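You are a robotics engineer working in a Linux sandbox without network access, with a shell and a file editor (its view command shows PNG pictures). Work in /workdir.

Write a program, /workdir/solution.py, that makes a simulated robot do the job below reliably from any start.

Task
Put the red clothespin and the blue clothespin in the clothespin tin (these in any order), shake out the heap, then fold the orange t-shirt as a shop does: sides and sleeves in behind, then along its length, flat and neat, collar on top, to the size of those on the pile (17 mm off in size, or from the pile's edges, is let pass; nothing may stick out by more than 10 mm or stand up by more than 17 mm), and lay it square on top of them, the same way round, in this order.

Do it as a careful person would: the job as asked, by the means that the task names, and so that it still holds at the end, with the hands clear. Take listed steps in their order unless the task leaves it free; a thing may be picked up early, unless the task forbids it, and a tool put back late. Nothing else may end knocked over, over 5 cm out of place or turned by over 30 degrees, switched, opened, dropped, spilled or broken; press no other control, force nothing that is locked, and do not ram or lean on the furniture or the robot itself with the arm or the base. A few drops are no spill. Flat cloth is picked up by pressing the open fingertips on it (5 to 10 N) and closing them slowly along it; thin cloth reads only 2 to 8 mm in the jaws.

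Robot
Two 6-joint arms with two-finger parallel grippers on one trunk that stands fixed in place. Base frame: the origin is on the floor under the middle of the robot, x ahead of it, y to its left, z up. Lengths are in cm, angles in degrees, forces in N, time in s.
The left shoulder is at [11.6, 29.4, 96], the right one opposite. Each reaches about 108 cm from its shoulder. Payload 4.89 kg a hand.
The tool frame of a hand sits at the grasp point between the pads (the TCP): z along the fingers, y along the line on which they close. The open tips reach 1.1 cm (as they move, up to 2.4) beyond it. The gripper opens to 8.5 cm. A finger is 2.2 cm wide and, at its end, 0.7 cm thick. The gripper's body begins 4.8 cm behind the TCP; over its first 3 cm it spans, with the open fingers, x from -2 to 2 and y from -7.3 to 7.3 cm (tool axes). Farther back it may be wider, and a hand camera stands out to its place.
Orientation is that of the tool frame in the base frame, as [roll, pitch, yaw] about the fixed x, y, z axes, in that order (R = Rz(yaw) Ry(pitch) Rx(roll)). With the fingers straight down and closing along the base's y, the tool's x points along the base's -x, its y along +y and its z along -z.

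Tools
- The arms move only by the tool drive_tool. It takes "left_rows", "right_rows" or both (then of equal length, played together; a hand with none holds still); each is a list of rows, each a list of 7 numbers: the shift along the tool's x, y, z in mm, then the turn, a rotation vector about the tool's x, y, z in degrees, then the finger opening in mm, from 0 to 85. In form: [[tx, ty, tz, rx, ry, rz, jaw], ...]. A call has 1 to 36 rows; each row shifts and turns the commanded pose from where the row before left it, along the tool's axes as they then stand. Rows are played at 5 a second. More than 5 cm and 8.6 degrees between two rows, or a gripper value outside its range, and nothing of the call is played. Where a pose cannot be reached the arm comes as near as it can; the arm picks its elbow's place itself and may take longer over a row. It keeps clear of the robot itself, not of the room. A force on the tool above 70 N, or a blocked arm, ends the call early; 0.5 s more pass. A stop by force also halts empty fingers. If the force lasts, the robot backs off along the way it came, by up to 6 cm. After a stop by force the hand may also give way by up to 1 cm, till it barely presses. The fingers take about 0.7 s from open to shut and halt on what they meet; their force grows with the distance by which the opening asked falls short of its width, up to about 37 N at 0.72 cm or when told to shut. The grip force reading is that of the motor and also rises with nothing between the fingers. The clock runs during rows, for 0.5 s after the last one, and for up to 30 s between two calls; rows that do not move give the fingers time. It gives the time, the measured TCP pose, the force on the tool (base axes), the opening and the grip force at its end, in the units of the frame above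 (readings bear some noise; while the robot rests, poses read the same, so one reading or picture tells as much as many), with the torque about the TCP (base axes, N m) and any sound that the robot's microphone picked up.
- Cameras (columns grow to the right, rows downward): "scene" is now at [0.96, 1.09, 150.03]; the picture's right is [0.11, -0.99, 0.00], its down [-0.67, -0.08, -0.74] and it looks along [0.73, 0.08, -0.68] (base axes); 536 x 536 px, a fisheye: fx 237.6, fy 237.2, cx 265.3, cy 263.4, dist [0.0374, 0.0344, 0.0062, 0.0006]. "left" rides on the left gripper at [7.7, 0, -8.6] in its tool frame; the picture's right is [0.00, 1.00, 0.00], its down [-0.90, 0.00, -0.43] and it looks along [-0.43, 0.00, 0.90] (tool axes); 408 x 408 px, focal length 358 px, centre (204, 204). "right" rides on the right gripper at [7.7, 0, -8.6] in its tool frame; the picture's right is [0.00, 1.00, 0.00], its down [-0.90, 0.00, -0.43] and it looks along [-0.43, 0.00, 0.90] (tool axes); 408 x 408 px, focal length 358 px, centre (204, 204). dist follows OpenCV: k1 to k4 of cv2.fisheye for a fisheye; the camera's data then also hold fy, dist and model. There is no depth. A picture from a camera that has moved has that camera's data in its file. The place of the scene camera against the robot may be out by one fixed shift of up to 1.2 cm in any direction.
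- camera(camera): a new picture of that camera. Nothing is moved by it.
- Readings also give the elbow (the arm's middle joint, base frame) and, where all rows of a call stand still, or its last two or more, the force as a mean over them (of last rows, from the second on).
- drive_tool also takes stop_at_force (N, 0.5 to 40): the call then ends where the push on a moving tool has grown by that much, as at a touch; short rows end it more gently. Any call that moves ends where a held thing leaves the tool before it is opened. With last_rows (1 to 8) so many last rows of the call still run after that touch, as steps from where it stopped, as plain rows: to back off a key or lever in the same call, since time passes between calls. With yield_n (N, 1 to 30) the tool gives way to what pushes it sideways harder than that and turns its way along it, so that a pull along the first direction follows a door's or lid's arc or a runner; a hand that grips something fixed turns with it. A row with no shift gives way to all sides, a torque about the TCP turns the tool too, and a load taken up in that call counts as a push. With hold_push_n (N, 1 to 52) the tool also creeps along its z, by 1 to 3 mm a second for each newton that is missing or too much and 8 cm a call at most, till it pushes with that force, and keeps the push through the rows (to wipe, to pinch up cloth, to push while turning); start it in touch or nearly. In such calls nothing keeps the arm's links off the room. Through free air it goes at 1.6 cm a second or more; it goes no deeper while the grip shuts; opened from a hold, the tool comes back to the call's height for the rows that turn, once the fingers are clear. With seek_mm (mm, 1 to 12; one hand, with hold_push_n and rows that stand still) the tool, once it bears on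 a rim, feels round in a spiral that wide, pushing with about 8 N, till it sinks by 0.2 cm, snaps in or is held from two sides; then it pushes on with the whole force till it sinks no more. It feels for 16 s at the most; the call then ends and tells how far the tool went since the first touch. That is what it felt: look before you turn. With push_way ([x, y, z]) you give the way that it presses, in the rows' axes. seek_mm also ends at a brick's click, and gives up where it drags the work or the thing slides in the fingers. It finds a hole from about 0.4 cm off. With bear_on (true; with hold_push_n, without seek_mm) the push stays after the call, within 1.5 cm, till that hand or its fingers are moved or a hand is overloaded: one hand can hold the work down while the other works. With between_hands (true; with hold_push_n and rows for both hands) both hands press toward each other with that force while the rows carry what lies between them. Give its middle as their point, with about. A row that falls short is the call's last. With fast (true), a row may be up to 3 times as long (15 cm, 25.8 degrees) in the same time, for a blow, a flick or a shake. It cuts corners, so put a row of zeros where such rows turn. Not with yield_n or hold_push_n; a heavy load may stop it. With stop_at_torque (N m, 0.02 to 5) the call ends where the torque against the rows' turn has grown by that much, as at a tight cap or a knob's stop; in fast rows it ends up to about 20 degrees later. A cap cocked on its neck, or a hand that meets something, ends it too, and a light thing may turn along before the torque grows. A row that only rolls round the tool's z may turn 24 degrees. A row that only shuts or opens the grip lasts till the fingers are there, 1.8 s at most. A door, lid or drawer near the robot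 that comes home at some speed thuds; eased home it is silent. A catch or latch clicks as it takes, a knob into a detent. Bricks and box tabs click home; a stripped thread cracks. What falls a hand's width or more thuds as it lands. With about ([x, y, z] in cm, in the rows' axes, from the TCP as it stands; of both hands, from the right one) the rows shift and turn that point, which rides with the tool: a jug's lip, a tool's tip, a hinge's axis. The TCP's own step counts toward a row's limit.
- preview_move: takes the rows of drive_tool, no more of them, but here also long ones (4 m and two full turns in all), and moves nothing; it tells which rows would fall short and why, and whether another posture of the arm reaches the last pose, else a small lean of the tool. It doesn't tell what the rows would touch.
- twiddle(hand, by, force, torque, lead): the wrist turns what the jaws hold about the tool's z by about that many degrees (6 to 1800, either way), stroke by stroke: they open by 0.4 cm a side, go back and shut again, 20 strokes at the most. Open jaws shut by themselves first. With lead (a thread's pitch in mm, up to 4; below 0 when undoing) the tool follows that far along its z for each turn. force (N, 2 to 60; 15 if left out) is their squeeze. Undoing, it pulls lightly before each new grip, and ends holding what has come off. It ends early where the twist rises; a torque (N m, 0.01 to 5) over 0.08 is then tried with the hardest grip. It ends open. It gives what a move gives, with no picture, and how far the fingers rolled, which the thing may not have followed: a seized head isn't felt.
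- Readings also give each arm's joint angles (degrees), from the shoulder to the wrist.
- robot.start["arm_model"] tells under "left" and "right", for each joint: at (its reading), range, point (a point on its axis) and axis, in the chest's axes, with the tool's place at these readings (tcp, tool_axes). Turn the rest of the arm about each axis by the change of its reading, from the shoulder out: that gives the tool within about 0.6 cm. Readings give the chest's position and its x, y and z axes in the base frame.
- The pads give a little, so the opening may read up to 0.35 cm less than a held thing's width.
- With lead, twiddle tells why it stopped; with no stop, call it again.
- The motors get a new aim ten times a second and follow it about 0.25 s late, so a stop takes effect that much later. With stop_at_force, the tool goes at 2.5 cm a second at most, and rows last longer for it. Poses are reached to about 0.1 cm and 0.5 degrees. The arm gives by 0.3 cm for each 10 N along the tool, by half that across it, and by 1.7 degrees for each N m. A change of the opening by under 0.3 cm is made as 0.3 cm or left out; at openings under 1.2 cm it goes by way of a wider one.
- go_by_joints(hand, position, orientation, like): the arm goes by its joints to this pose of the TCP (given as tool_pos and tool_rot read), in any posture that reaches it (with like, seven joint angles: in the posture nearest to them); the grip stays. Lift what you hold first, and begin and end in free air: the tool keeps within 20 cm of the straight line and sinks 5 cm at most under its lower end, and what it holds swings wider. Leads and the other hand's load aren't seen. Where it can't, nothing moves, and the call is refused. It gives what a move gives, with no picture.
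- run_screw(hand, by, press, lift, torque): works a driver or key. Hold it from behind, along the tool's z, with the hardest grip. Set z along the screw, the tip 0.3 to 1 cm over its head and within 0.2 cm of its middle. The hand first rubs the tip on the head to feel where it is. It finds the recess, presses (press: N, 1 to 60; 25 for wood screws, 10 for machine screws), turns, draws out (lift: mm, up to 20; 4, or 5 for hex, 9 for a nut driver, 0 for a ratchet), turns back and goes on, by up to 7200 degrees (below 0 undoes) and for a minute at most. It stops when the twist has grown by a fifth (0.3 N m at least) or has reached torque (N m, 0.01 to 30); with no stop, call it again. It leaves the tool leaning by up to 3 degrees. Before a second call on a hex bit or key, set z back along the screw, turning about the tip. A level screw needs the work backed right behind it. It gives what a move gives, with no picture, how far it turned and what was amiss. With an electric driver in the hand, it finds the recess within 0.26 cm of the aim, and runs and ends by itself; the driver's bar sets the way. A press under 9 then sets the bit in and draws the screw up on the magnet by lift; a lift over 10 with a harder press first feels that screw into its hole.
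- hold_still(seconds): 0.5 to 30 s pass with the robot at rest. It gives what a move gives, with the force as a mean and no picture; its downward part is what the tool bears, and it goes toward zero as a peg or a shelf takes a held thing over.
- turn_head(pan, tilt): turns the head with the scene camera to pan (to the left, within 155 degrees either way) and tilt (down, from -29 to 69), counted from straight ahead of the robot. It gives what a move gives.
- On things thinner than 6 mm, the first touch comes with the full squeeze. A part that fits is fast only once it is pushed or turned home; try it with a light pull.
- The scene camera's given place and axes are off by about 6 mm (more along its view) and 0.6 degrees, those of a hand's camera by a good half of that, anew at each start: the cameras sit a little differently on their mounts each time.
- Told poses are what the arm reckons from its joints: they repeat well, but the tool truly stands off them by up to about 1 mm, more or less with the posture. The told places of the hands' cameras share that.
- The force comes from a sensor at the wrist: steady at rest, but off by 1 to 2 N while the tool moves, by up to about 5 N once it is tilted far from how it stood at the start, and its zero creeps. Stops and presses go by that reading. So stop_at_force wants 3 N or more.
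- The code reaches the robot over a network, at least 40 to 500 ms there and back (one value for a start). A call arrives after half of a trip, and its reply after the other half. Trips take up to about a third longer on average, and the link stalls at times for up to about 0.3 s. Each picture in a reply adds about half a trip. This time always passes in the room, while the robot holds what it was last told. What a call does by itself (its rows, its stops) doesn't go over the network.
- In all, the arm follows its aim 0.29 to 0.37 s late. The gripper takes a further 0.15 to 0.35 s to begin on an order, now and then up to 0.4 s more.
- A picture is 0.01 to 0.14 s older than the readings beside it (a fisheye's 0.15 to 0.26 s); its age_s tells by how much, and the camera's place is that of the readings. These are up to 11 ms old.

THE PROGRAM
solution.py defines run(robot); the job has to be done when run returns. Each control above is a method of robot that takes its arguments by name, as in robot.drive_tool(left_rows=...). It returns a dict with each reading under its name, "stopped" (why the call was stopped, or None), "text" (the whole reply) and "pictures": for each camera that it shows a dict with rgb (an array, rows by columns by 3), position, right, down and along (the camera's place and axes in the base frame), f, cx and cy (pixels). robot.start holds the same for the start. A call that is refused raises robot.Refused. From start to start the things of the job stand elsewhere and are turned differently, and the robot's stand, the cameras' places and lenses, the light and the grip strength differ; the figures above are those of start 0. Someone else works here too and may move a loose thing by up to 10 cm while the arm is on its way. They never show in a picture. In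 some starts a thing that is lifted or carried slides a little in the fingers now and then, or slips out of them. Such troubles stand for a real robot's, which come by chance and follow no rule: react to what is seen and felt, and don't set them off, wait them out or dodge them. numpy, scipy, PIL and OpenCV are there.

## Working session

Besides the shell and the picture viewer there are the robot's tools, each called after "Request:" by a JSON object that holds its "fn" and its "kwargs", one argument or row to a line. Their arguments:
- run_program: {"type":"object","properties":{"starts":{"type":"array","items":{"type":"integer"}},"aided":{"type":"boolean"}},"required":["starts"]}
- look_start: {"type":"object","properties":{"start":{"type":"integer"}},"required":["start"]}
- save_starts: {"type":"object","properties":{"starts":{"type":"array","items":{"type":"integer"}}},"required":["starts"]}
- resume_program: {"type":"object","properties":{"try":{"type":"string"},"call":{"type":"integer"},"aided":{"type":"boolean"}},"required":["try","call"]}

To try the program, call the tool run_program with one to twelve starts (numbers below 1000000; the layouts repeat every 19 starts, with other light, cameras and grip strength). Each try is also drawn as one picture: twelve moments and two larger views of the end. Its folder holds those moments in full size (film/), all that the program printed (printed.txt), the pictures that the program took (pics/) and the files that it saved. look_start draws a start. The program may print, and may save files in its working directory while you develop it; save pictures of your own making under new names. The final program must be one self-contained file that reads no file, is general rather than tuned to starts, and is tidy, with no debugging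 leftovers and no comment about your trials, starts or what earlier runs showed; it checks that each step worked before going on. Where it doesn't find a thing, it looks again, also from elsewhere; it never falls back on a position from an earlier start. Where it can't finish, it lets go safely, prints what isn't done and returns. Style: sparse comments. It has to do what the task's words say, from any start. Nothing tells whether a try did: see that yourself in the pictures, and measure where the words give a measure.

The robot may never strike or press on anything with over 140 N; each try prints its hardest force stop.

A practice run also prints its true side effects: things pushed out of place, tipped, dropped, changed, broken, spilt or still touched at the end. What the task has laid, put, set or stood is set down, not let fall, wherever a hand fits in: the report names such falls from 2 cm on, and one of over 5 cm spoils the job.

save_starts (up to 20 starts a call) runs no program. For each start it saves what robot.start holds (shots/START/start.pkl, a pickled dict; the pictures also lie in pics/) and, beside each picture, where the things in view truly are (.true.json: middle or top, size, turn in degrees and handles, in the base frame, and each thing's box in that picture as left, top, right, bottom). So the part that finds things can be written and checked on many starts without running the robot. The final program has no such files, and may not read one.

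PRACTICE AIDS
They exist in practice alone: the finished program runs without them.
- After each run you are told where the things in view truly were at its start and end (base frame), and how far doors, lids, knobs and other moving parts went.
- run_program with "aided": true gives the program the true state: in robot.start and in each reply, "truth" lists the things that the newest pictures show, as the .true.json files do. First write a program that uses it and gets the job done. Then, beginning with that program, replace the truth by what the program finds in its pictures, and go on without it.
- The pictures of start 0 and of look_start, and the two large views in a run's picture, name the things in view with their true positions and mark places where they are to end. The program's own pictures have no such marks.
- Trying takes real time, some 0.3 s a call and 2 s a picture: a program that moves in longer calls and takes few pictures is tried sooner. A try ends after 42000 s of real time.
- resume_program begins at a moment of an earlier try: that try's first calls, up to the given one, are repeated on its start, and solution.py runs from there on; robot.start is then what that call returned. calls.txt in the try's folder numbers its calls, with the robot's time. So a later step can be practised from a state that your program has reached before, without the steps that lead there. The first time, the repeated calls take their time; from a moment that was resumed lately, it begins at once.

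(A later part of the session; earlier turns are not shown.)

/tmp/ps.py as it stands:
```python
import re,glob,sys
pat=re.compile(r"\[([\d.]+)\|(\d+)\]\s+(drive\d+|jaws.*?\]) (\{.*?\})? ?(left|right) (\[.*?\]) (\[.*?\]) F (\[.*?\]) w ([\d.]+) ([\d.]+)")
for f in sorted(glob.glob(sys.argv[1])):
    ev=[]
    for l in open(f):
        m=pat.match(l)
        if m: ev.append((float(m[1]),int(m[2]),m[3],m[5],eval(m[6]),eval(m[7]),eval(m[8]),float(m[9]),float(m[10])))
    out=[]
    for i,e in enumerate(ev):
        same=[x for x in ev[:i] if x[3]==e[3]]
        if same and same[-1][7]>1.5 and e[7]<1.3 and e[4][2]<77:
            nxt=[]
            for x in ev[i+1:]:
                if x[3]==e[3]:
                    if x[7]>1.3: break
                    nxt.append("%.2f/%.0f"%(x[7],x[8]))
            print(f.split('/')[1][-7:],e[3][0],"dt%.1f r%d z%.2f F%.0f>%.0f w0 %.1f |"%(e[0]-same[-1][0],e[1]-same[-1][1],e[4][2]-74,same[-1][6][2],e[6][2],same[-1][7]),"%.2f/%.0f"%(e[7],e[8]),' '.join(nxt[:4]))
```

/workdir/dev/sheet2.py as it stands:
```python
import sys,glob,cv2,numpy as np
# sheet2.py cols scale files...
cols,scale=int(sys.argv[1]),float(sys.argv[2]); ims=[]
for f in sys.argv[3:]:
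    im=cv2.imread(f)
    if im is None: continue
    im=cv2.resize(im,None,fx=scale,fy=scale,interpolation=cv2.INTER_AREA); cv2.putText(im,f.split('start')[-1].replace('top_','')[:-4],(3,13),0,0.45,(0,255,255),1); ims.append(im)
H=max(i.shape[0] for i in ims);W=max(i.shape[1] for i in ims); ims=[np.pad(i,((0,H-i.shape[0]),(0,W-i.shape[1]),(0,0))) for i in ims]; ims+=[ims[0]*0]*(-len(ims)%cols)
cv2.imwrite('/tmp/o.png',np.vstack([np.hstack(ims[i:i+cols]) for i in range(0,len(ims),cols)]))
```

View /tmp/o.png

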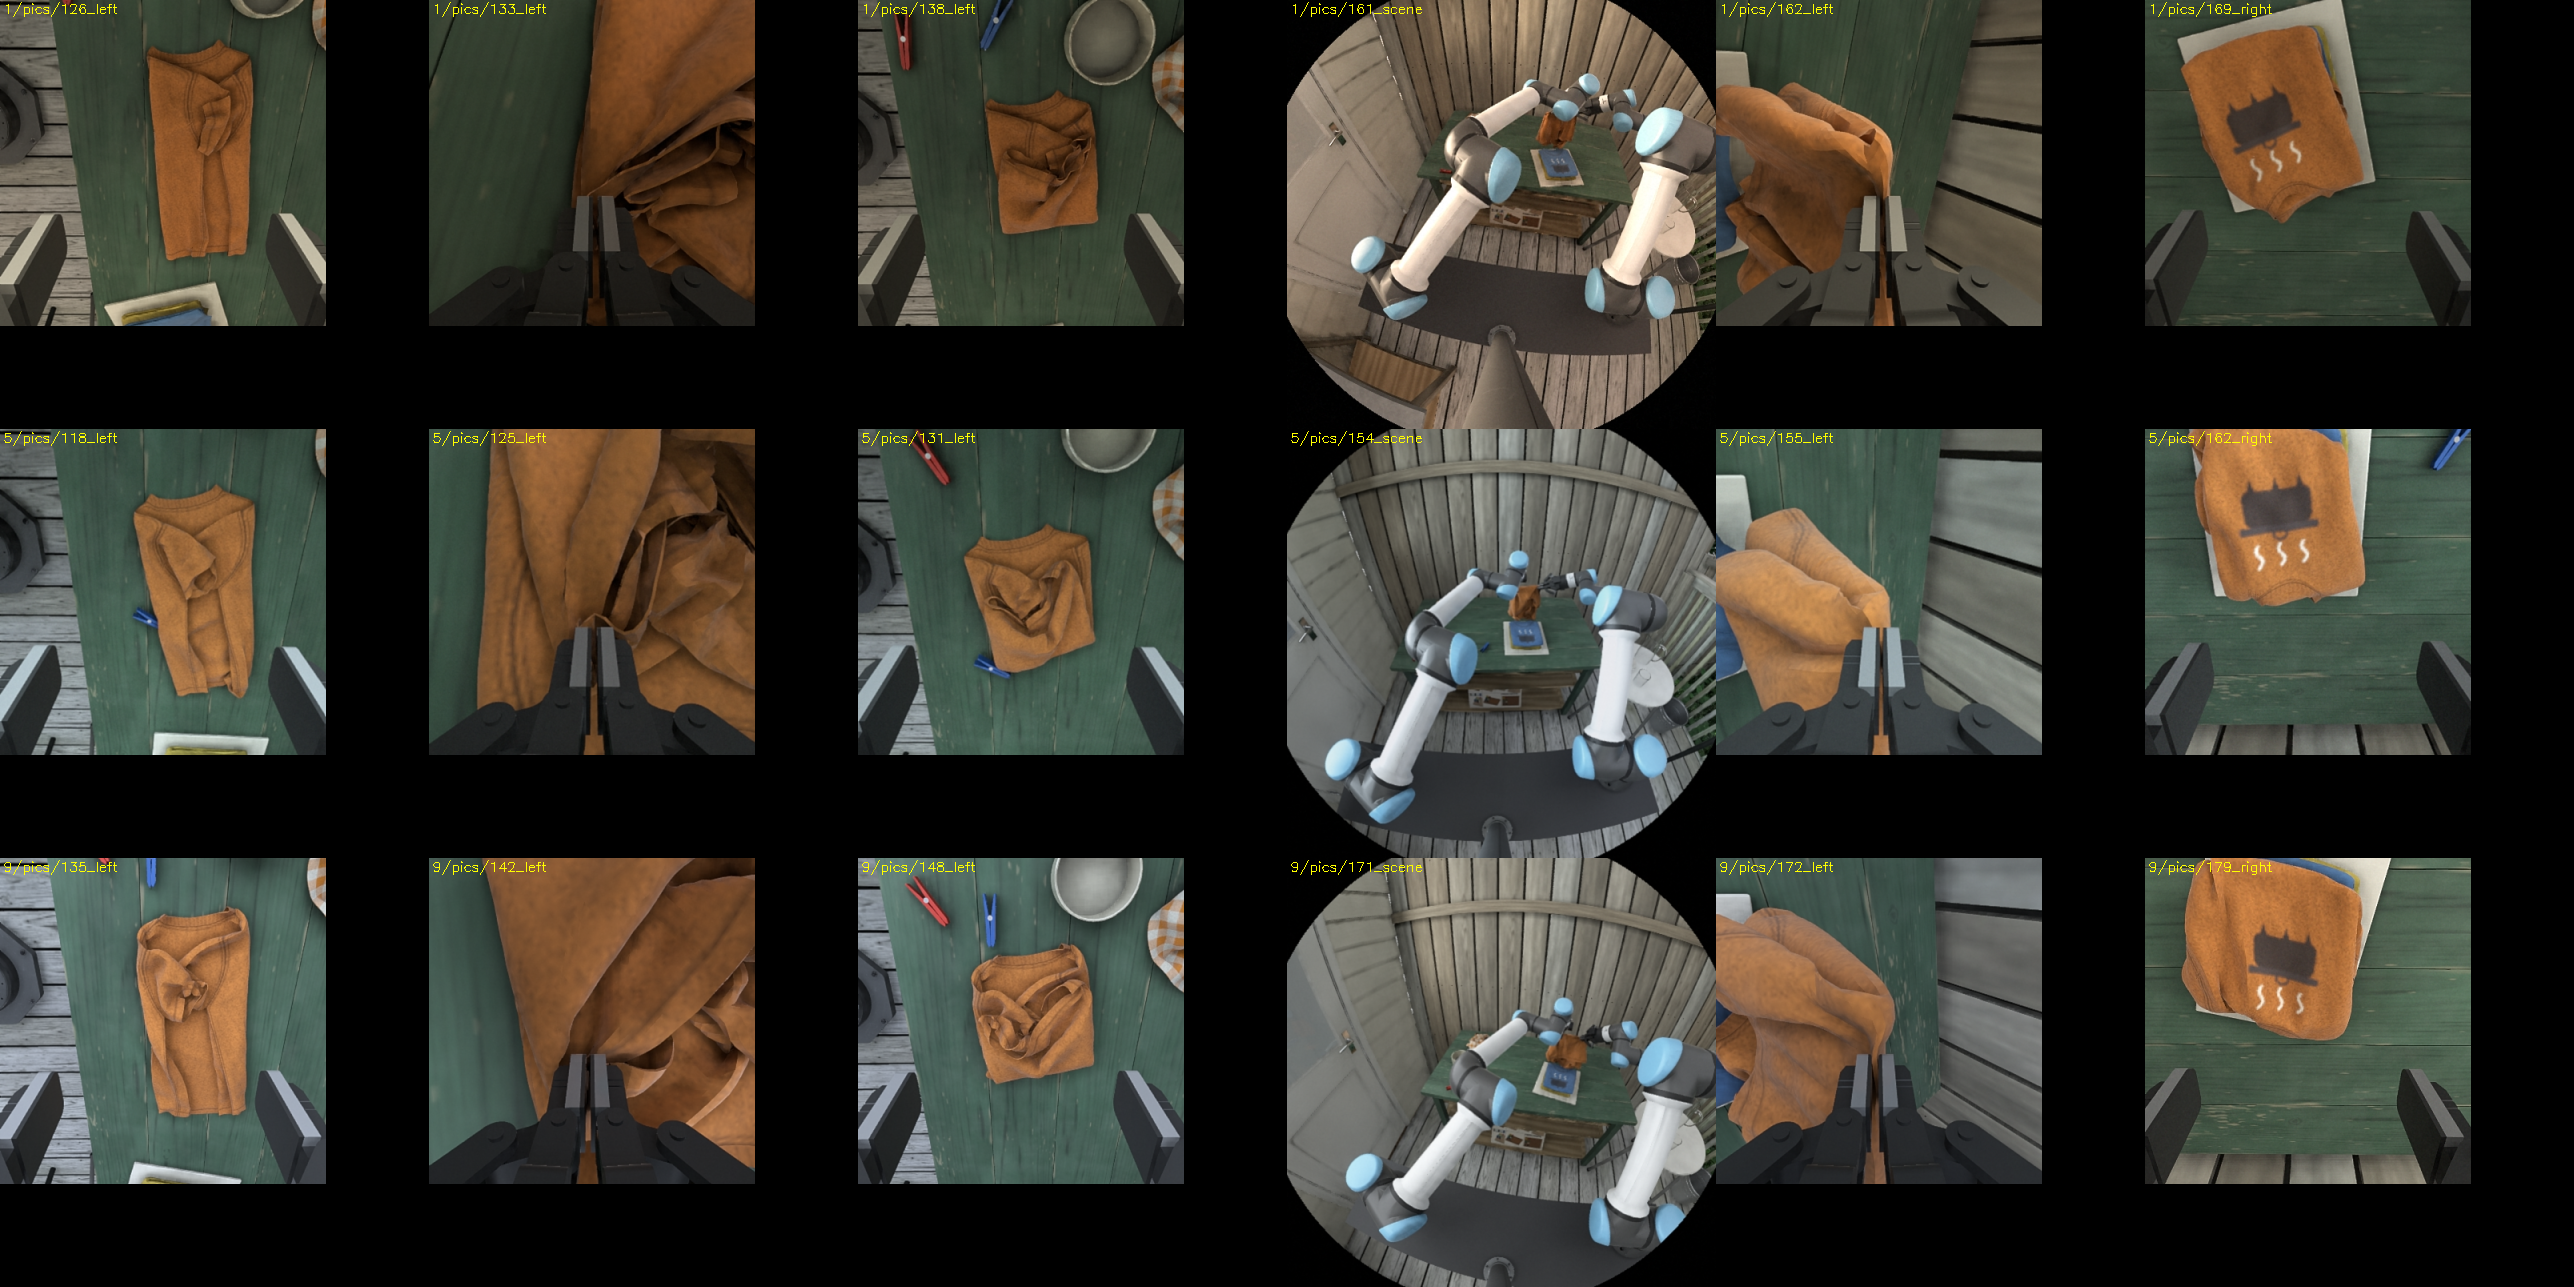

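```bash
cd /workdir; python3 dev/sheet2.py 3 1.25 runs/008_start1/pics/{133_left,134_right,155_left,158_left,165_left,122_left}.png; grep -n "STRIP" -A200 runs/008_start1/log.txt | cut -c1-260 | grep -v "shot\|text" | head -90
```

```text
195:STRIP [ 85.  -10.9  94.5] 42.90672036984941 18.26381968673128 [array([-0.026,  9.362]), array([ 0.025, -9.222])]
196-SIGHT 25 724 True length
197-FOLD {'left': [([92.4, -9.8, 75.6], [8.0, -41.0], 105), ([92.2, -9.0, 75.0], [8.0, -41.0], 105), ([91.7, -2.6, 80.9], [7.0, -32.0], 105), ([90.8, 8.9, 83.0], [-5.0, -33.0], 105), ([89.8, 20.5, 80.9], [4.0, -34.0], 105), ([89.3, 26.9, 77.0], [3.0, -35.0], 1
198-[256.8|6188]   drive26  left [91.12, -9.3, 81.85] [179.7, -31.8, -75.1] F [-0.5, 0.1, -0.7] w 2.24 0.0
199-[256.8|6188]   drive26  right [78.77, -10.25, 82.05] [-179.7, 32.0, 144.9] F [-0.1, 0.4, -0.7] w 2.16 0.1
200-[258.3|6200]   drive4  left [92.14, -9.89, 74.93] [-180.0, -32.1, -75.3] F [-0.1, 0.3, 5.2] w 2.24 0.1
201-[258.3|6200]   drive4  right [78.86, -10.31, 75.01] [-179.9, 32.3, 144.9] F [-1.3, 0.5, 7.8] w 2.16 0.5
202-[265.1|6306]   drive6  left [92.51, -9.79, 74.92] [-179.9, -32.1, -75.5] F [-1.8, -0.4, 5.4] w 0.24 5.5
203-[265.1|6306]   drive6  right [79.51, -9.49, 74.99] [179.8, 32.4, 144.7] F [-1.3, -1.0, 6.3] w 0.16 42.8
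204-[269.8|6376]   drive20  left [89.32, 26.91, 77.0] [172.9, -34.4, -72.9] F [0.2, 0.0, -0.4] w 0.24 5.4
205-[269.8|6376]   drive20  right [75.93, 25.0, 76.94] [170.7, 21.0, 142.8] F [0.2, 0.6, -0.9] w 0.16 42.9
208-[272.6|6404]   drive8  left [89.0, 30.33, 82.07] [173.1, -33.8, -73.5] F [0.1, 0.2, -0.6] w 1.84 0.1
209-[272.6|6404]   drive8  right [75.67, 28.32, 82.12] [162.2, 15.3, 142.2] F [-0.2, 0.7, -1.3] w 1.76 0.1
210-[278.8|6416]   drive26  left [78.36, 35.39, 107.9] [-180.0, 0.1, 89.9] F [0.1, 0.5, -0.7] w 8.52 0.0
211-[278.8|6416]   drive26  right [78.43, 4.62, 107.77] [-171.7, 5.5, -89.5] F [0.1, 0.6, -1.6] w 8.52 0.1
214-SIGHT 29 397 True 
215-SIGHT 29 397 True packet 24.6 x 18.4
216-[282.2|6422]   drive11  right [67.91, -37.99, 99.9] [179.8, 0.2, 179.8] F [0.0, 0.7, -1.1] w 8.52 0.0
218-[284.0|6426]   drive4  right [79.0, -35.25, 107.07] [-180.0, -10.0, -180.0] F [-0.8, 0.2, -0.1] w 8.52 0.1
220-PILE [ 77.86 -35.23] 18.3 21.8 17.9 {'name': 'folded blue t-shirt', 'centre': [78.2, -35.1, 77.9], 'size': [18.9, 22.9, 2.1], 'yaw': -72.0, 'tilt': 0, 'foot_top_z': [76.9, 79.0]}
221-[287.8|6433]   drive14  left [55.94, 44.02, 103.93] [179.8, 0.2, 89.9] F [0.1, 0.2, -0.3] w 8.52 0.0
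222-[287.8|6433]   drive14  right [79.95, -50.14, 83.97] [179.8, 0.1, -71.5] F [-0.2, 0.4, -0.7] w 6.04 0.0
223-[292.7|6442]   drive21 {'stop_at_force': 6} right [80.0, -50.15, 73.68] [179.8, 0.1, -71.6] F [-0.4, 0.0, -0.8] w 6.04 0.1
224-[293.9|6444]   drive2  right [79.41, -48.54, 73.68] [179.8, 0.1, -71.6] F [0.1, -0.2, -1.0] w 6.04 0.0
225-[297.2|6455]   drive13  right [76.66, -30.33, 73.62] [-180.0, -0.1, -75.9] F [-0.5, -3.7, 0.0] w 6.04 0.2
226-[298.8|6458]   drive4  right [76.83, -32.29, 85.98] [-180.0, 0.0, -75.9] F [-0.4, 0.2, -1.4] w 6.04 0.0
227-[302.2|6464]   drive13  right [76.99, -16.9, 107.01] [-179.7, -9.6, 179.8] F [-0.5, 0.2, -0.5] w 8.52 0.1
229-PILE [ 75.75 -17.38] 15.9 21.8 18.0 {'name': 'folded blue t-shirt', 'centre': [76.1, -17.3, 77.9], 'size': [18.9, 22.9, 2.1], 'yaw': -75.0, 'tilt': 0, 'foot_top_z': [76.9, 79.0]}
230-LAY 0 [-6. 39.] {'left': [([87.6, 13.1, 78.0], [4.0, 21.0], -174), ([86.5, 21.9, 94.6], [6.0, 1.0], -169), ([87.1, 11.5, 102.0], [20.0, -13.0], -137), ([86.5, 0.4, 101.4], [34.0, -2.0], -102), ([85.7, -10.2, 101.0], [37.0, 17.0], -72), ([85.7, -10.2, 99.5]
231-[306.1|6473]   drive13  left [87.33, 10.85, 81.97] [-157.9, -5.4, 4.9] F [0.0, 0.4, -0.5] w 3.64 0.0
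232-[306.1|6473]   drive13  right [80.11, 9.33, 81.99] [152.5, 35.4, 170.3] F [-0.7, 2.1, -2.0] w 3.64 0.0
233-[307.7|6488]   drive4  left [88.39, 10.5, 75.2] [-158.0, -5.5, 5.0] F [-0.7, -0.2, 0.2] w 3.64 0.0
234-[307.7|6488]   drive4  right [80.17, 9.36, 75.78] [152.4, 35.6, 170.3] F [-0.7, 2.4, -1.4] w 3.64 0.1
237-[310.7|6565]   drive8  left [88.22, 11.61, 74.67] [-157.9, -5.5, 4.9] F [-0.6, -1.0, 2.1] w 0.28 42.4
238-[310.7|6565]   drive8  right [80.04, 10.47, 75.31] [152.3, 35.7, 170.2] F [-0.6, 1.1, 1.8] w 0.48 9.5
241-[316.3|6687]   drive22  left [85.71, -10.3, 101.0] [140.0, -4.8, 109.8] F [-0.9, -0.5, -1.2] w 0.24 42.9
242-[316.3|6687]   drive22  right [88.09, -18.3, 100.93] [-132.9, 28.9, -46.9] F [-1.9, 2.4, -2.8] w 0.44 7.2
246-[320.8|6807]   drive16  left [65.41, -16.03, 80.29] [119.7, -2.7, 111.1] F [-1.1, -0.1, -0.4] w 0.24 42.9
247-[320.8|6807]   drive16  right [67.69, -24.1, 80.3] [-114.1, 18.2, -39.0] F [-1.6, 3.1, -0.8] w 0.44 7.0
250-[323.6|6852]   drive9  left [58.7, -17.93, 85.26] [119.7, -2.7, 111.1] F [-1.2, 0.1, -1.5] w 1.64 0.1
251-[323.6|6852]   drive9  right [60.97, -26.05, 85.29] [-114.1, 18.2, -39.0] F [-1.6, 2.5, -2.1] w 1.84 0.1
252-[328.4|6861]   drive19  left [56.01, 44.01, 104.04] [-179.7, -0.2, 109.6] F [-0.2, -0.4, -0.3] w 1.64 0.1
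253-[328.4|6861]   drive19  right [76.74, -13.25, 106.9] [-179.9, -10.3, -179.9] F [-1.0, -0.1, -0.1] w 8.52 0.1
255-[330.6|6866]   drive2  right [76.77, -21.31, 107.06] [-180.0, -9.8, -179.8] F [-0.6, 0.3, -0.1] w 8.52 0.1
257-SIGHT 43 437 True stack 26.0 x 20.4
258-MISSES [[-1.3, -0.9], [0.5, -3.2], [2.8, 1.4], [4.6, -0.9]]
259-[334.6|6876]   drive10  left [55.99, 43.96, 103.99] [-180.0, 0.1, 109.6] F [0.1, 0.3, -0.4] w 1.64 0.1
260-[334.6|6876]   drive10  right [73.64, -2.82, 83.99] [179.9, -0.1, 106.0] F [-0.8, 0.8, -0.4] w 6.0 0.0
261-[339.6|6887]   drive21 {'stop_at_force': 6} right [73.55, -2.65, 73.67] [-180.0, -0.1, 106.0] F [-0.2, 0.5, -0.4] w 6.0 0.1
262-[340.7|6896]   drive2  right [74.0, -4.1, 73.74] [179.9, -0.3, 105.9] F [-0.8, 4.6, -0.2] w 6.0 0.1
263-[344.1|6919]   drive13  right [75.55, -22.18, 73.74] [-179.9, -0.1, 108.0] F [-0.6, 6.0, 0.2] w 6.04 0.3
264-[345.6|6927]   drive4  right [75.3, -20.29, 85.95] [-179.8, 0.1, 107.9] F [-0.7, 0.3, -1.2] w 6.0 0.0
265-[348.2|6932]   drive9  right [78.88, -31.18, 107.03] [-179.8, -9.9, -179.6] F [-0.8, 0.3, -0.2] w 8.52 0.0
267-[350.5|6937]   drive2  right [78.91, -39.1, 106.94] [179.8, -10.0, 179.9] F [-0.5, 0.2, -0.5] w 8.52 0.0
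269-SIGHT 45 435 True stack 26.0 x 20.4
270-BACK [ 78.4 -35.3  16.9] [ 77.9 -35.2  18.3] {'name': 'folded blue t-shirt', 'centre': [78.5, -35.3, 77.9], 'size': [18.9, 22.9, 2.1], 'yaw': -71.0, 'tilt': 0, 'foot_top_z': [76.9, 79.0]}
```

View /tmp/o.png

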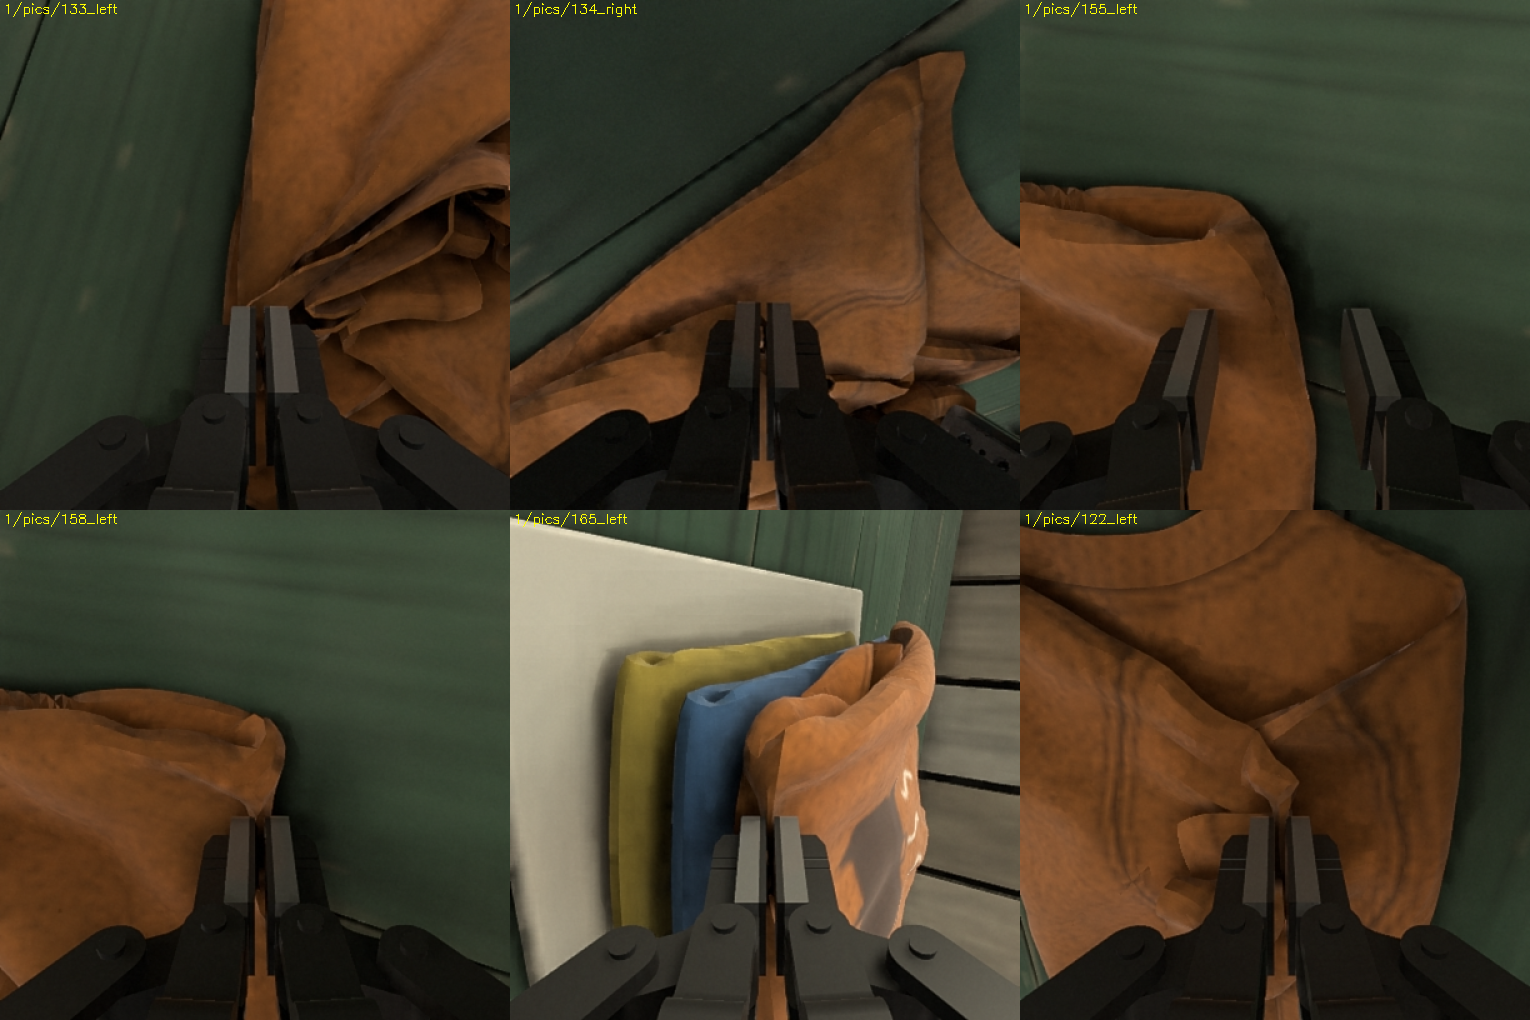

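```bash
cd /workdir/dev; sed -n 140,245p world.py; cd ..; for s in 1 5 9; do grep "shot" runs/008_start$s/log.txt | tail -32 | awk '{print $2, $NF}' | tr '\n' ' '; echo; done
```

```text
                if np.linalg.norm(s.c.pos.mean(0)[:2]-s.pile[0])<6: s.c.x[:,:2]+=d.astype(np.float32)
                s.pile=(s.pile[0]+d,s.pile[1]); s.boxes()
            fl=s.floor(tip[:2])
            if low<fl+2 and abs(A[1][2,1])<.5 and not H:
                P=s.c.pos; fl+=min(1.2,.05*((np.abs(P[:,:2]-tip[:2])<1.2).all(1)).sum())
            pen=max(0,fl+.05-low)
            if pen>2.4: s.note('rammed %s %s'%(h,tip.round(1))) if not s.notes or 'rammed' not in s.notes[-1] else 0
            A[0]=s.free[h]+[0,0,pen]; s.F[h]=np.array([0,0,pen/.03]); tip=tip+[0,0,pen]
            if H and 'i' in H:
                u=np.clip((H['j']-A[2])/(H['j']-H['w']+1e-6),0,1); opening=j>A[2]-.01 and j>H['w']+1 and u<H['u']+1e-6 and H['u']>.9
                H['u']=max(u,H['u'])
                if opening and (pen<.02 or abs(j-A[2])<.01 or u==0): H=s.hold[h]=None
                elif u>.99 and tip[2]>84 and s.rng.random()<s.slip*.02: s.hold[h]=dict(w=0); s.lost=h; print('  (slipped)')
                else: idx.append(H['i']); tg.append(tip+(H['a']+(H['b']-H['a'])*u)@A[1].T)
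            elif H and j>H['w']+3 and j>=A[2]:
                if 'pin' in H:
                    q=s.pins[H['pin']][0]; z=s.floor(q[:2])
                    if q[2]-z>2: s.note('pin dropped')
                    q[2]=z
                s.hold[h]=None
            elif H and 'pin' in H: s.pins[H['pin']]=[tip+A[1]@H['l'],S.heading(A[1][:,0])]
        if len(idx)==2:
            D=tg[0][:,None]-tg[1]; d=np.linalg.norm(D,axis=2); rest=np.linalg.norm(s.c.uv[idx[0]][:,None]-s.c.uv[idx[1]],axis=2); f=max(0,(d-rest).max())*2.5; v=S.unit(D.mean((0,1)))
            s.F['left']=s.F['left']-f*v; s.F['right']=s.F['right']+f*v
            if f>22: s.note('torn from grip'); s.hold['right']=dict(w=0); s.lost='right'
        if idx:
            s.awake=45; i=np.concatenate(idx); t=np.vstack(tg); s.c.step(i,(s.c.pos[i]+t)/2); s.c.step(i,t)
        elif s.awake: s.awake-=1; s.c.step(); s.c.step()
        if s.awake:
            s.busy+=.02
            if s.film and round(s.busy/.02)%25==0: s.frames.append((s.t,s.c.pos,{h:[v[0].copy(),v[1].copy(),v[2]] for h,v in s.act.items()}))
    def drive_tool(s,left_rows=None,right_rows=None,fast=False,stop_at_force=None,hold_push_n=None,last_rows=0):
        rows={h:r for h,r in(('left',left_rows),('right',right_rows)) if r}; n=len(next(iter(rows.values()))); assert 1<=n<=36 and all(len(r)==n for r in rows.values())
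        for r in sum(rows.values(),[]):
            if np.linalg.norm(r[:3])>(150 if fast else 50) or np.linalg.norm(r[3:6])>(25.8 if fast else 8.6) or not 0<=r[6]<=85: raise s.Refused(str(r))
        for _ in range(8): s.tick(s.cmd)
        F0={h:s.F[h].copy() for h in rows}; stopped=None; text=''; s.lost=None
        for k in range(n):
            old={h:list(v) for h,v in s.cmd.items()}; new=dict(old); T=.2
            for h in rows:
                r=np.array(rows[h][k]); p,R,j=old[h]; new[h]=[p+R@r[:3]/10,R@Rot.from_rotvec(r[3:6],degrees=True).as_matrix(),r[6]]
                if stop_at_force: T=max(T,np.linalg.norm(r[:3])/25)
                if np.linalg.norm(r[:6])<.5 and abs(j-r[6])>1: T=max(T,.6)
                if hold_push_n: new[h][0]=new[h][0]+R[:,2]*np.clip((hold_push_n-s.F[h][2])*.025,-.3,.3)
            B={h:s.arms[h].balls(v[0]+2.4*v[1][:,2],v[1]) for h,v in new.items()}
            bad=[h for h in B if B[h] is None and s.arms[h].solve(*new[h][:2]) is None]
            if bad or (all(b is not None for b in B.values()) and S.gap(*B.values())<0):
                text='%s hand out of reach, approached as far as the arm can: row %d (short by 1 cm)'%((bad or list(rows))[0],k+1); s.note(('reach %s '%bad if bad else 'arms meet ')+str({h:(v[0].round().tolist(),S.attitude(v[1]).round().tolist()) for h,v in new.items()})); break
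            m=round(T/.02)
            for q in range(1,m+1):
                s.cmd={h:[old[h][0]+(new[h][0]-old[h][0])*q/m,old[h][1]+(new[h][1]-old[h][1])*q/m,new[h][2]] for h in old}; s.tick(s.cmd)
                for h in rows:
                    if stop_at_force and np.linalg.norm(s.F[h])-np.linalg.norm(F0[h])>stop_at_force: stopped='stopped in row %d (%s hand): the force on the tool changed by as much as was asked'%(k+1,h)
                    if np.linalg.norm(s.F[h])>70: stopped='stopped: the force on the tool passed its limit'; s.note('force')
                if s.lost: stopped='stopped in row %d (%s hand): the held thing left the tool'%(k+1,s.lost)
                if stopped: break
            if stopped:
                for h in rows: s.cmd[h][0]=s.free[h].copy(); s.cmd[h][1]=s.act[h][1].copy()
                break
        for _ in range(25): s.tick(s.cmd)
        for h in rows: s.act[h][1]=s.cmd[h][1].copy()
        return s.reply(stopped,text)
    def hold_still(s,seconds):
        for _ in range(int(seconds/.02)): s.tick(s.cmd)
        return s.reply()
    def turn_head(s,**k): return s.reply()
    def meshes(s,act):
        M=[]; c,a=s.pile; R=rot2(a)
        M.append((*prism(SQ*[24,28]@R.T+c,74,74.8),(205,203,195))); M.append((*prism((PILE-[-.3,32.3])*.94@R.T+c,74.8,76.9),(170,150,50)))
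        M.append((*prism((PILE-[0,32])*.94@R.T+c,76.9,78.2),'pile'))
        ring=np.array([S.way(a) for a in range(0,360,15)])*5.5+s.tin; V,T=prism(ring,74,79); M.append((V,T[np.arange(len(T))%3<2],(165,163,150))); M.append((*prism(ring,74,74.4),(135,133,122)))
        for k,(p,a) in s.pins.items(): M.append((*prism(SQ*[7.4,1.6]@rot2(a).T+p[:2],p[2],p[2]+1.5),(185,55,50) if k=='red' else (45,90,165)))
        for h,(p,R,j) in act.items():
            for sg in(1,-1): V,T=prism(SQ*[2.2,.7]+[0,sg*(j/20+.35)],-4.8,ext(j)); M.append((V@R.T+p,T,(35,35,35)))
            V,T=prism(SQ*[4,9],-12,-6); M.append((V@R.T+p,T,(35,35,35)))
        return M
    def render(s,pic,P=None,act=None):
        P=s.c.pos if P is None else P; M=[(P,s.c.T,'cloth')]+s.meshes(act or s.act); h,w=pic.rgb.shape[:2]
        off=np.cumsum([0]+[len(m[0]) for m in M]); V=np.vstack([m[0] for m in M]); T=i4(np.vstack([m[1]+o for m,o in zip(M,off)])); obj=np.repeat(np.arange(len(M)),[len(m[1]) for m in M])
        z=(V-pic.place)@pic.axes[:,2]; Q=f4(np.c_[pic.project(V),np.where(z>.6,1/np.maximum(z,.6),-1)])
        rays=pic.rays(np.stack(np.meshgrid(np.arange(w),np.arange(h)),-1)); d=(73.9-pic.place[2])/np.minimum(rays[...,2],-1e-3); G=pic.place+rays*d[...,None]
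        on=(G[...,0]>58)&(G[...,0]<128)&(np.abs(G[...,1])<60)
        im=cv2.remap(s.table,((G[...,1]+60)*10).astype(np.float32),((G[...,0]-58)*10).astype(np.float32),cv2.INTER_LINEAR,borderMode=cv2.BORDER_REFLECT); im[~on]=(125,122,118)
        zb=np.where(on,1/(d*(rays@pic.axes[:,2])),0).astype(np.float32).ravel(); tid=np.full(h*w,-1,np.int32); bary=np.zeros((h*w,4),np.float32)
        raster(Q,T,len(T),w,h,zb,tid,bary)
        N=np.cross(V[T[:,1]]-V[T[:,0]],V[T[:,2]]-V[T[:,0]]); VN=np.zeros_like(P); [np.add.at(VN,s.c.T[:,k],N[:len(s.c.T)]) for k in range(3)]
        k=np.where(tid>=0)[0]; t=tid[k]; b=bary[k,:3,None]; n=S.unit(N[t]); ry=rays.reshape(-1,3)[k]; facing=(n*ry).sum(1)<0
        col=np.array([(0,0,0) if isinstance(m[2],str) else m[2] for m in M],np.float32)[obj[t]]; X=(V[T[t]]*b).sum(1)
        look=lambda tex,uv:tex[np.clip((uv[:,1]+1)*10,0,459).astype(int),np.clip((uv[:,0]+27)*10,0,539).astype(int)]
        c=obj[t]==0; uv=(s.c.uv[T[t[c]]]*b[c]).sum(1); col[c]=np.where(facing[c,None],look(TEX[1],uv),look(TEX[0],uv)); n[c]=S.unit((VN[T[t[c]]]*b[c]).sum(1))
        c=obj[t]==3; col[c]=look(TEX[2],(X[c,:2]-s.pile[0])@rot2(s.pile[1])+[0,32])
        n*=np.where(facing,1,-1)[:,None]; im=im.reshape(-1,3); im[k]=col*(.62+.38*(n@S.unit([-.3,.2,1])))[:,None]
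        Z=np.full(h*w,74,np.float32); Z[k]=np.clip(X[:,2],74,84); Z=Z.reshape(h,w); ao=np.clip(1-.45*np.maximum(cv2.GaussianBlur(Z,(0,0),5)-Z,0),.55,1)
        return im.reshape(h,w,3)*ao[...,None]
    def picture(s,cam):
        if cam=='scene': d=dict(s.base['pictures']['scene'])
        else:
            p,R,_=s.act[cam]; A=R@CAM; d=dict(rgb=np.zeros((408,408,3),np.uint8),position=p+R@[7.7,0,-8.6],right=A[:,0],down=A[:,1],along=A[:,2],f=358.,cx=204.,cy=204.)
        im=cv2.GaussianBlur(s.render(S.Picture(d)),(0,0),.6)*s.cast[cam]
        d['rgb']=np.clip(im+s.rng.normal(0,2,im.shape),0,255).astype(np.uint8); return d
    def camera(s,camera):
        for _ in range(10): s.tick(s.cmd)
        return {'pictures':{camera:s.picture(camera)},'truth':[dict(name='mesh',pos=s.c.pos)]}
    def view(s,P=None,act=None,eye=(25,-25,135),at=(80,3,84),size=300,f=1.1):
        z=S.unit(np.array(at)-eye); x=S.unit(np.cross(z,[0,0,1])); d=dict(rgb=np.zeros((size,size,3),np.uint8),position=eye,right=x,down=np.cross(z,x),along=z,f=size*f,cx=size/2,cy=size/2)
        return np.clip(s.render(S.Picture(d),P,act),0,255).astype(np.uint8)
13 76.7) 14 119.6) 15 75.9) 16 75.9) 17 77.2) 18 77.2) 19 76.8) 20 76.8) 21 77.7) 22 77.7) 23 77.8) 24 77.8) 25 79.8) 26 79.8) 27 79.9) 28 79.9) 29 79.9) 30 79.9) 31 79.9) 32 79.9) 33 79.9) 34 79.9) 35 79.9) 36 102.0) 37 102.1) 38 102.1) 39 82.7) 40 82.7) 41 82.7) 42 82.7) 43 82.7) 44 82.7) 
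13 77.0) 14 121.6) 15 77.0) 16 77.0) 17 77.4) 18 77.4) 19 77.5) 20 77.5) 21 78.2) 22 78.2) 23 77.9) 24 77.9) 25 81.1) 26 81.1) 27 80.2) 28 80.2) 29 80.2) 30 80.2) 31 80.2) 32 80.1) 33 80.1) 34 79.9) 35 79.9) 36 102.5) 37 102.5) 38 102.5) 39 83.5) 40 83.5) 41 83.5) 42 83.5) 43 83.5) 44 83.5) 
17 77.6) 18 121.3) 19 77.1) 20 77.1) 21 77.7) 22 77.7) 23 77.4) 24 77.4) 25 78.6) 26 78.6) 27 78.5) 28 78.5) 29 80.9) 30 80.8) 31 80.9) 32 80.9) 33 80.9) 34 80.9) 35 80.9) 36 80.9) 37 80.9) 38 81.0) 39 81.0) 40 100.2) 41 100.2) 42 100.2) 43 83.3) 44 83.3) 45 83.2) 46 83.2) 47 83.2) 48 83.2) 
```

```bash
cd /workdir; python3 /tmp/ps.py 'runs/008_start[1579]/log.txt' | cut -c1-110; python3 /tmp/ps.py 'runs/00[5]_start[0-5]/log.txt' | cut -c1-110
```

```text
_start1 l dt7.4 r325 z0.48 F7>8 w0 2.6 | 0.52/10 0.20/43 0.20/44 0.20/43
_start1 l dt3.3 r110 z0.37 F7>7 w0 2.6 | 0.36/42 0.32/43 0.32/43 0.32/43
_start1 l dt7.4 r371 z0.52 F11>9 w0 2.7 | 0.60/12 0.36/43 0.36/42 0.36/43 0.36/43
_start1 r dt7.4 r371 z0.70 F11>10 w0 2.6 | 0.24/42 0.24/42 0.24/43 0.24/43 0.20/42
_start1 r dt7.1 r189 z0.61 F3>5 w0 2.6 | 0.44/6 0.40/4 0.28/43 0.28/43 0.24/43
_start1 l dt3.1 r90 z-0.03 F0>2 w0 3.6 | 0.00/34 0.00/34 0.00/34
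_start1 l dt7.7 r334 z0.42 F8>6 w0 2.6 | 0.24/43 0.20/42 0.20/43 0.20/43 0.20/43
_start1 r dt7.7 r334 z0.24 F3>7 w0 2.6 | 0.44/6 0.40/5 0.32/18 0.28/43 0.28/43
_start1 l dt7.4 r233 z0.20 F4>7 w0 2.6 | 0.48/7 0.44/6 0.44/6 0.44/5 0.44/6
_start1 r dt7.4 r233 z0.27 F2>5 w0 2.6 | 0.40/7 0.40/7 0.40/6 0.40/6 0.40/6
_start1 l dt6.8 r160 z0.30 F3>4 w0 2.2 | 0.20/43 0.16/43
_start1 r dt6.8 r160 z0.21 F3>6 w0 2.2 | 0.20/43 0.20/43
_start1 l dt3.0 r123 z0.19 F6>6 w0 2.2 | 0.00/34 
_start1 r dt3.0 r123 z0.23 F5>6 w0 2.2 | 0.24/7 0.24/6
_start1 l dt2.8 r91 z0.21 F4>7 w0 2.8 | 0.32/43 0.32/43
_start1 l dt6.8 r106 z0.92 F5>5 w0 2.2 | 0.24/6 0.24/5
_start1 r dt6.8 r106 z0.99 F8>6 w0 2.2 | 0.16/43 0.16/43
_start1 l dt3.0 r77 z0.67 F0>2 w0 3.6 | 0.28/42 0.24/43 0.24/43
_start1 r dt3.0 r77 z1.31 F-1>2 w0 3.6 | 0.48/10 0.44/7 0.44/7
_start5 l dt7.4 r292 z0.30 F5>5 w0 2.6 | 0.44/6 0.37/4 0.37/4 0.27/37
_start5 l dt7.2 r242 z0.32 F6>7 w0 2.6 | 0.44/9 0.41/7 0.41/8 0.41/7
_start5 l dt7.7 r352 z0.51 F10>10 w0 2.6 | 0.37/8 0.27/6 0.27/5 0.27/5 0.27/5
_start5 r dt7.7 r352 z0.16 F3>5 w0 2.6 | 0.41/5 0.37/5 0.37/4 0.37/5 0.37/4
_start5 l dt3.8 r165 z0.38 F7>7 w0 2.6 | 0.44/38 0.41/38 0.41/38 0.41/38 0.41/38
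_start5 r dt3.8 r165 z0.25 F1>3 w0 2.6 | 0.00/33 0.00/31 0.00/31
_start5 l dt7.6 r296 z0.35 F8>6 w0 2.6 | 0.24/38 0.20/38 0.20/38 0.20/37 0.17/38
_start5 r dt7.6 r296 z0.21 F4>4 w0 2.6 | 0.44/8 0.41/7 0.41/8 0.41/7 0.41/7
_start5 l dt7.6 r270 z0.22 F4>6 w0 2.6 | 0.31/38 0.31/38 0.31/38 0.31/38 0.31/38
_start5 r dt7.6 r270 z0.31 F7>7 w0 2.6 | 0.51/7 0.24/38 0.24/38 0.24/38 0.24/38
_start5 l dt2.2 r64 z0.47 F4>4 w0 2.2 | 0.20/6 0.20/5
_start5 r dt2.2 r64 z0.36 F6>6 w0 2.2 | 0.44/13 0.41/12
_start5 l dt6.7 r298 z0.23 F7>6 w0 2.2 | 0.20/38 0.17/38
_start5 r dt6.7 r298 z0.18 F3>4 w0 2.2 | 0.20/38 0.20/38
_start5 l dt2.4 r56 z1.09 F8>6 w0 2.2 | 0.27/8 0.24/6
_start5 r dt2.4 r56 z0.85 F5>5 w0 2.2 | 0.17/4 0.14/3
_start5 l dt7.9 r118 z0.79 F-1>0 w0 4.5 | 0.17/38 0.14/38 0.14/37
_start5 r dt7.9 r118 z1.50 F4>2 w0 4.4 | 0.65/25 0.51/38 0.51/38
_start7 l dt2.7 r113 z0.62 F10>9 w0 2.6 | 0.16/43 0.12/42 0.12/43 0.00/30
_start7 l dt3.1 r75 z0.50 F12>8 w0 2.6 | 0.24/42 0.20/43 0.20/43 0.20/43
_start7 l dt7.7 r247 z0.43 F9>8 w0 2.7 | 0.32/43 0.32/43 0.32/42 0.32/42 0.32/43
_start7 r dt7.7 r247 z0.18 F4>5 w0 2.6 | 0.24/43 0.20/43 0.20/43 0.20/43 0.20/43
_start7 l dt7.1 r277 z0.42 F7>7 w0 2.6 | 0.32/43 0.32/42 0.32/42 0.32/42 0.32/42
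_start7 r dt7.1 r277 z0.25 F4>6 w0 2.6 | 0.56/7 0.36/43 0.36/42 0.36/42 0.32/43
_start7 l dt16.3 r472 z0.50 F3>4 w0 2.6 | 0.36/6 0.36/5 0.36/5 0.36/5 0.36/5
_start7 r dt16.3 r472 z0.17 F4>5 w0 2.6 | 0.16/7 0.00/0 0.00/0
_start7 l dt4.0 r127 z0.19 F3>4 w0 2.6 | 0.20/43 0.20/43 0.20/43 0.20/43 0.20/42
_start7 r dt4.0 r127 z0.33 F6>6 w0 2.6 | 0.20/43 0.20/43 0.20/43 0.20/42 0.20/43
_start7 l dt7.7 r238 z0.27 F4>6 w0 2.6 | 0.44/6 0.40/5 0.44/6 0.40/5 0.44/6
_start7 r dt7.7 r238 z0.24 F4>8 w0 2.6 | 0.40/6 0.36/6 0.36/5 0.36/5 0.36/5
_start9 l dt11.7 r426 z0.58 F1>3 w0 2.1 | 0.37/6 0.33/5 0.33/5 0.33/5
_start9 l dt2.9 r89 z0.41 F7>7 w0 2.3 | 0.30/44 0.22/44 0.22/44 0.22/44
_start9 l dt7.6 r334 z0.44 F10>8 w0 2.2 | 0.37/7 0.33/5 0.33/5 0.33/5 0.33/5
_start9 r dt7.6 r334 z0.50 F10>7 w0 2.3 | 0.33/6 0.30/4 0.30/5 0.30/5 0.30/4
_start9 l dt7.4 r242 z0.27 F5>5 w0 2.3 | 0.37/6 0.33/6 0.33/6 0.33/5 0.33/5
_start9 r dt7.4 r242 z0.24 F6>7 w0 2.1 | 0.37/6 0.22/44 0.22/43 0.22/44 0.22/44
_start9 l dt7.6 r453 z0.46 F10>7 w0 2.2 | 0.37/16 0.33/13 0.33/13 0.33/12 0.33/13
_start9 r dt7.6 r453 z0.94 F3>4 w0 2.2 | 0.18/44 0.18/44 0.18/44 0.18/44 0.18/44
_start9 l dt7.4 r228 z0.39 F8>7 w0 2.1 | 0.41/6 0.22/44 0.22/44 0.22/44 0.22/43
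_start9 r dt7.4 r228 z0.24 F5>5 w0 2.2 | 0.11/44 0.11/44 0.11/44 0.11/44 0.11/43
_start9 l dt7.7 r265 z0.34 F8>5 w0 2.3 | 0.33/5 0.33/4 0.30/4 0.18/44 0.18/44
_start9 r dt7.7 r265 z0.24 F4>6 w0 2.3 | 0.15/44 0.15/44 0.15/44 0.15/44 0.15/44
_start9 l dt3.0 r62 z0.76 F5>4 w0 2.2 | 0.00/36 
_start9 r dt3.0 r62 z0.26 F4>4 w0 2.3 | 0.18/44 0.18/44
_start9 l dt2.8 r51 z0.62 F3>5 w0 2.8 | 0.33/44 0.33/44
_start9 l dt2.9 r49 z0.23 F5>5 w0 2.3 | 0.07/44 0.07/43
_start9 r dt2.9 r49 z0.25 F7>7 w0 2.1 | 0.18/44 0.18/44
_start9 l dt3.0 r61 z1.04 F8>7 w0 2.1 | 0.18/44 0.18/44
_start9 r dt3.0 r61 z0.67 F5>5 w0 2.3 | 0.15/44 0.15/44
_start9 l dt8.1 r202 z0.52 F-1>0 w0 3.7 | 0.33/44 0.30/44 0.30/44
_start9 r dt8.1 r202 z1.25 F-0>2 w0 3.6 | 0.41/44 0.37/44 0.37/44
_start0 l dt7.2 r438 z0.48 F7>8 w0 3.1 | 0.24/8 0.20/7 0.20/6 0.20/7
_start0 l dt7.2 r710 z0.76 F18>12 w0 3.1 | 0.36/16 0.32/14 0.32/14
_start0 r dt4.5 r518 z0.43 F4>5 w0 3.0 | 0.28/37 0.28/37 0.28/37 0.28/37 0.28/37
_start0 l dt4.5 r518 z0.39 F6>8 w0 3.1 | 0.32/37 0.32/37 0.32/37 0.32/37 0.32/37
_start0 l dt7.4 r793 z0.54 F10>11 w0 3.0 | 0.44/12 0.40/11 0.36/9 0.24/5 0.24/6
_start0 r dt7.4 r793 z0.82 F8>8 w0 3.0 | 0.28/36 0.28/37 0.24/37 0.24/37 0.24/36
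_start0 l dt4.0 r244 z0.47 F9>9 w0 3.1 | 0.32/37 0.32/37 0.32/37 0.32/37 0.32/37
_start0 r dt4.0 r244 z0.57 F10>10 w0 3.1 | 0.44/36 0.44/36 0.44/37 0.44/36 0.44/37
_start1 l dt2.7 r148 z0.32 F5>6 w0 2.2 | 0.28/41 0.24/40 0.24/40 0.24/40
_start1 l dt3.0 r137 z0.27 F6>7 w0 2.2 | 0.20/34 0.20/34 0.20/34 0.20/34
_start1 r dt3.0 r327 z0.30 F5>7 w0 2.2 | 0.24/43 0.24/43 0.24/43 0.24/42 0.24/43
_start1 l dt3.0 r327 z0.44 F12>8 w0 2.3 | 0.16/35 0.12/34 0.12/35 0.12/34 0.12/34
_start1 l dt6.2 r547 z0.50 F8>8 w0 2.2 | 0.24/42 0.24/43 0.20/43 0.20/43 0.20/43
_start1 r dt6.2 r547 z0.32 F5>7 w0 2.2 | 0.32/43 0.32/42 0.32/43 0.32/43 0.32/43
_start1 l dt2.3 r193 z0.49 F8>8 w0 2.2 | 0.20/36 0.20/35 0.20/35 0.20/36 0.20/36
_start1 r dt2.3 r193 z0.56 F11>9 w0 2.3 | 0.20/43 0.20/43 0.20/42 0.20/43 0.20/43
_start2 l dt3.6 r183 z0.23 F2>8 w0 3.7 | 0.43/28 0.40/27 0.40/27 0.40/27
_start2 l dt7.3 r568 z0.56 F8>11 w0 3.9 | 0.65/12 0.43/27 0.43/27 0.43/27
_start2 r dt7.7 r592 z0.23 F1>5 w0 3.9 | 0.40/8 0.40/9 0.40/8 0.40/8 0.40/8
_start2 l dt7.7 r592 z-0.01 F2>7 w0 3.9 | 0.36/4 0.36/4 0.36/5 0.40/6 0.40/6
_start2 l dt3.6 r247 z0.22 F5>7 w0 3.8 | 0.47/27 0.47/27 0.47/27 0.47/27 0.47/27
_start2 r dt3.6 r247 z0.38 F5>9 w0 3.8 | 0.43/27 0.43/27 0.40/27 0.40/27 0.40/26
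_start2 l dt7.6 r495 z0.37 F6>10 w0 3.9 | 0.40/6 0.36/6 0.32/5 0.32/5 0.32/6
_start2 r dt7.6 r495 z0.53 F8>11 w0 3.9 | 0.47/17 0.43/17 0.43/17 0.43/16 0.43/17
_start3 l dt7.8 r405 z0.35 F3>5 w0 3.0 | 0.48/6 0.29/43 0.29/43
_start3 l dt26.6 r2078 z-0.03 F1>3 w0 3.0 | 0.12/43 0.12/42 0.12/43
_start3 r dt3.7 r285 z0.23 F3>6 w0 3.0 | 0.20/43 0.20/43 0.20/43 0.20/42 0.20/42
_start3 r dt3.5 r388 z0.40 F4>6 w0 3.0 | 0.23/43 0.23/43 0.23/43 0.23/43 0.23/43
_start3 l dt12.9 r589 z0.27 F6>6 w0 3.0 | 0.60/5 0.29/43 0.29/43 0.29/43 0.29/43
_start3 r dt12.9 r589 z0.26 F3>6 w0 3.0 | 0.36/43 0.29/42 0.29/43 0.29/43 0.29/43
_start4 l dt3.9 r207 z0.27 F3>5 w0 2.2 | 0.36/36 0.32/36 0.32/36
_start4 l dt7.5 r512 z0.16 F6>4 w0 2.2 | 0.36/21 0.32/22 0.32/35
_start4 r dt4.4 r486 z0.23 F4>6 w0 2.2 | 0.15/36 0.15/35 0.15/36 0.15/36 0.15/36
_start4 l dt4.4 r486 z0.37 F8>8 w0 2.2 | 0.43/35 0.43/36 0.41/36 0.41/36 0.41/36
_start4 l dt9.2 r665 z0.28 F8>8 w0 2.2 | 0.28/36 0.24/35 0.24/35 0.24/36 0.24/36
_start4 r dt9.2 r665 z0.47 F3>4 w0 2.2 | 0.20/36 0.20/36 0.20/36 0.20/35 0.20/36
_start4 l dt3.9 r330 z0.34 F9>8 w0 2.3 | 0.20/36 0.20/36 0.20/36 0.20/35 0.20/36
_start4 r dt3.9 r330 z0.46 F11>10 w0 2.3 | 0.24/36 0.24/36 0.24/36 0.24/36 0.24/36
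_start5 l dt9.0 r435 z0.57 F2>6 w0 3.8 | 0.51/6 0.51/5 0.51/5 0.51/6
_start5 l dt7.6 r711 z0.36 F9>9 w0 3.9 | 0.51/5 0.37/38 0.31/38 0.31/38
_start5 r dt7.9 r688 z0.40 F4>8 w0 3.8 | 0.65/10 0.61/8 0.61/9 0.65/10 0.61/9
_start5 l dt7.9 r688 z0.24 F4>10 w0 3.8 | 0.31/38 0.31/38 0.31/38 0.31/37 0.31/38
_start5 l dt8.4 r852 z0.43 F9>11 w0 3.9 | 0.68/7 0.54/4 0.41/38 0.41/38 0.41/38
_start5 r dt8.4 r852 z0.31 F4>7 w0 3.8 | 0.68/8 0.65/6 0.61/4 0.00/24 0.00/24
_start5 l dt13.6 r443 z1.26 F14>24 w0 4.1 | 0.44/38 0.44/38 0.44/38 0.37/38 0.37/38
_start5 r dt4.5 r99 z0.88 F3>6 w0 3.8 | 0.31/38 0.27/38 0.27/38 0.27/38 0.27/38
```

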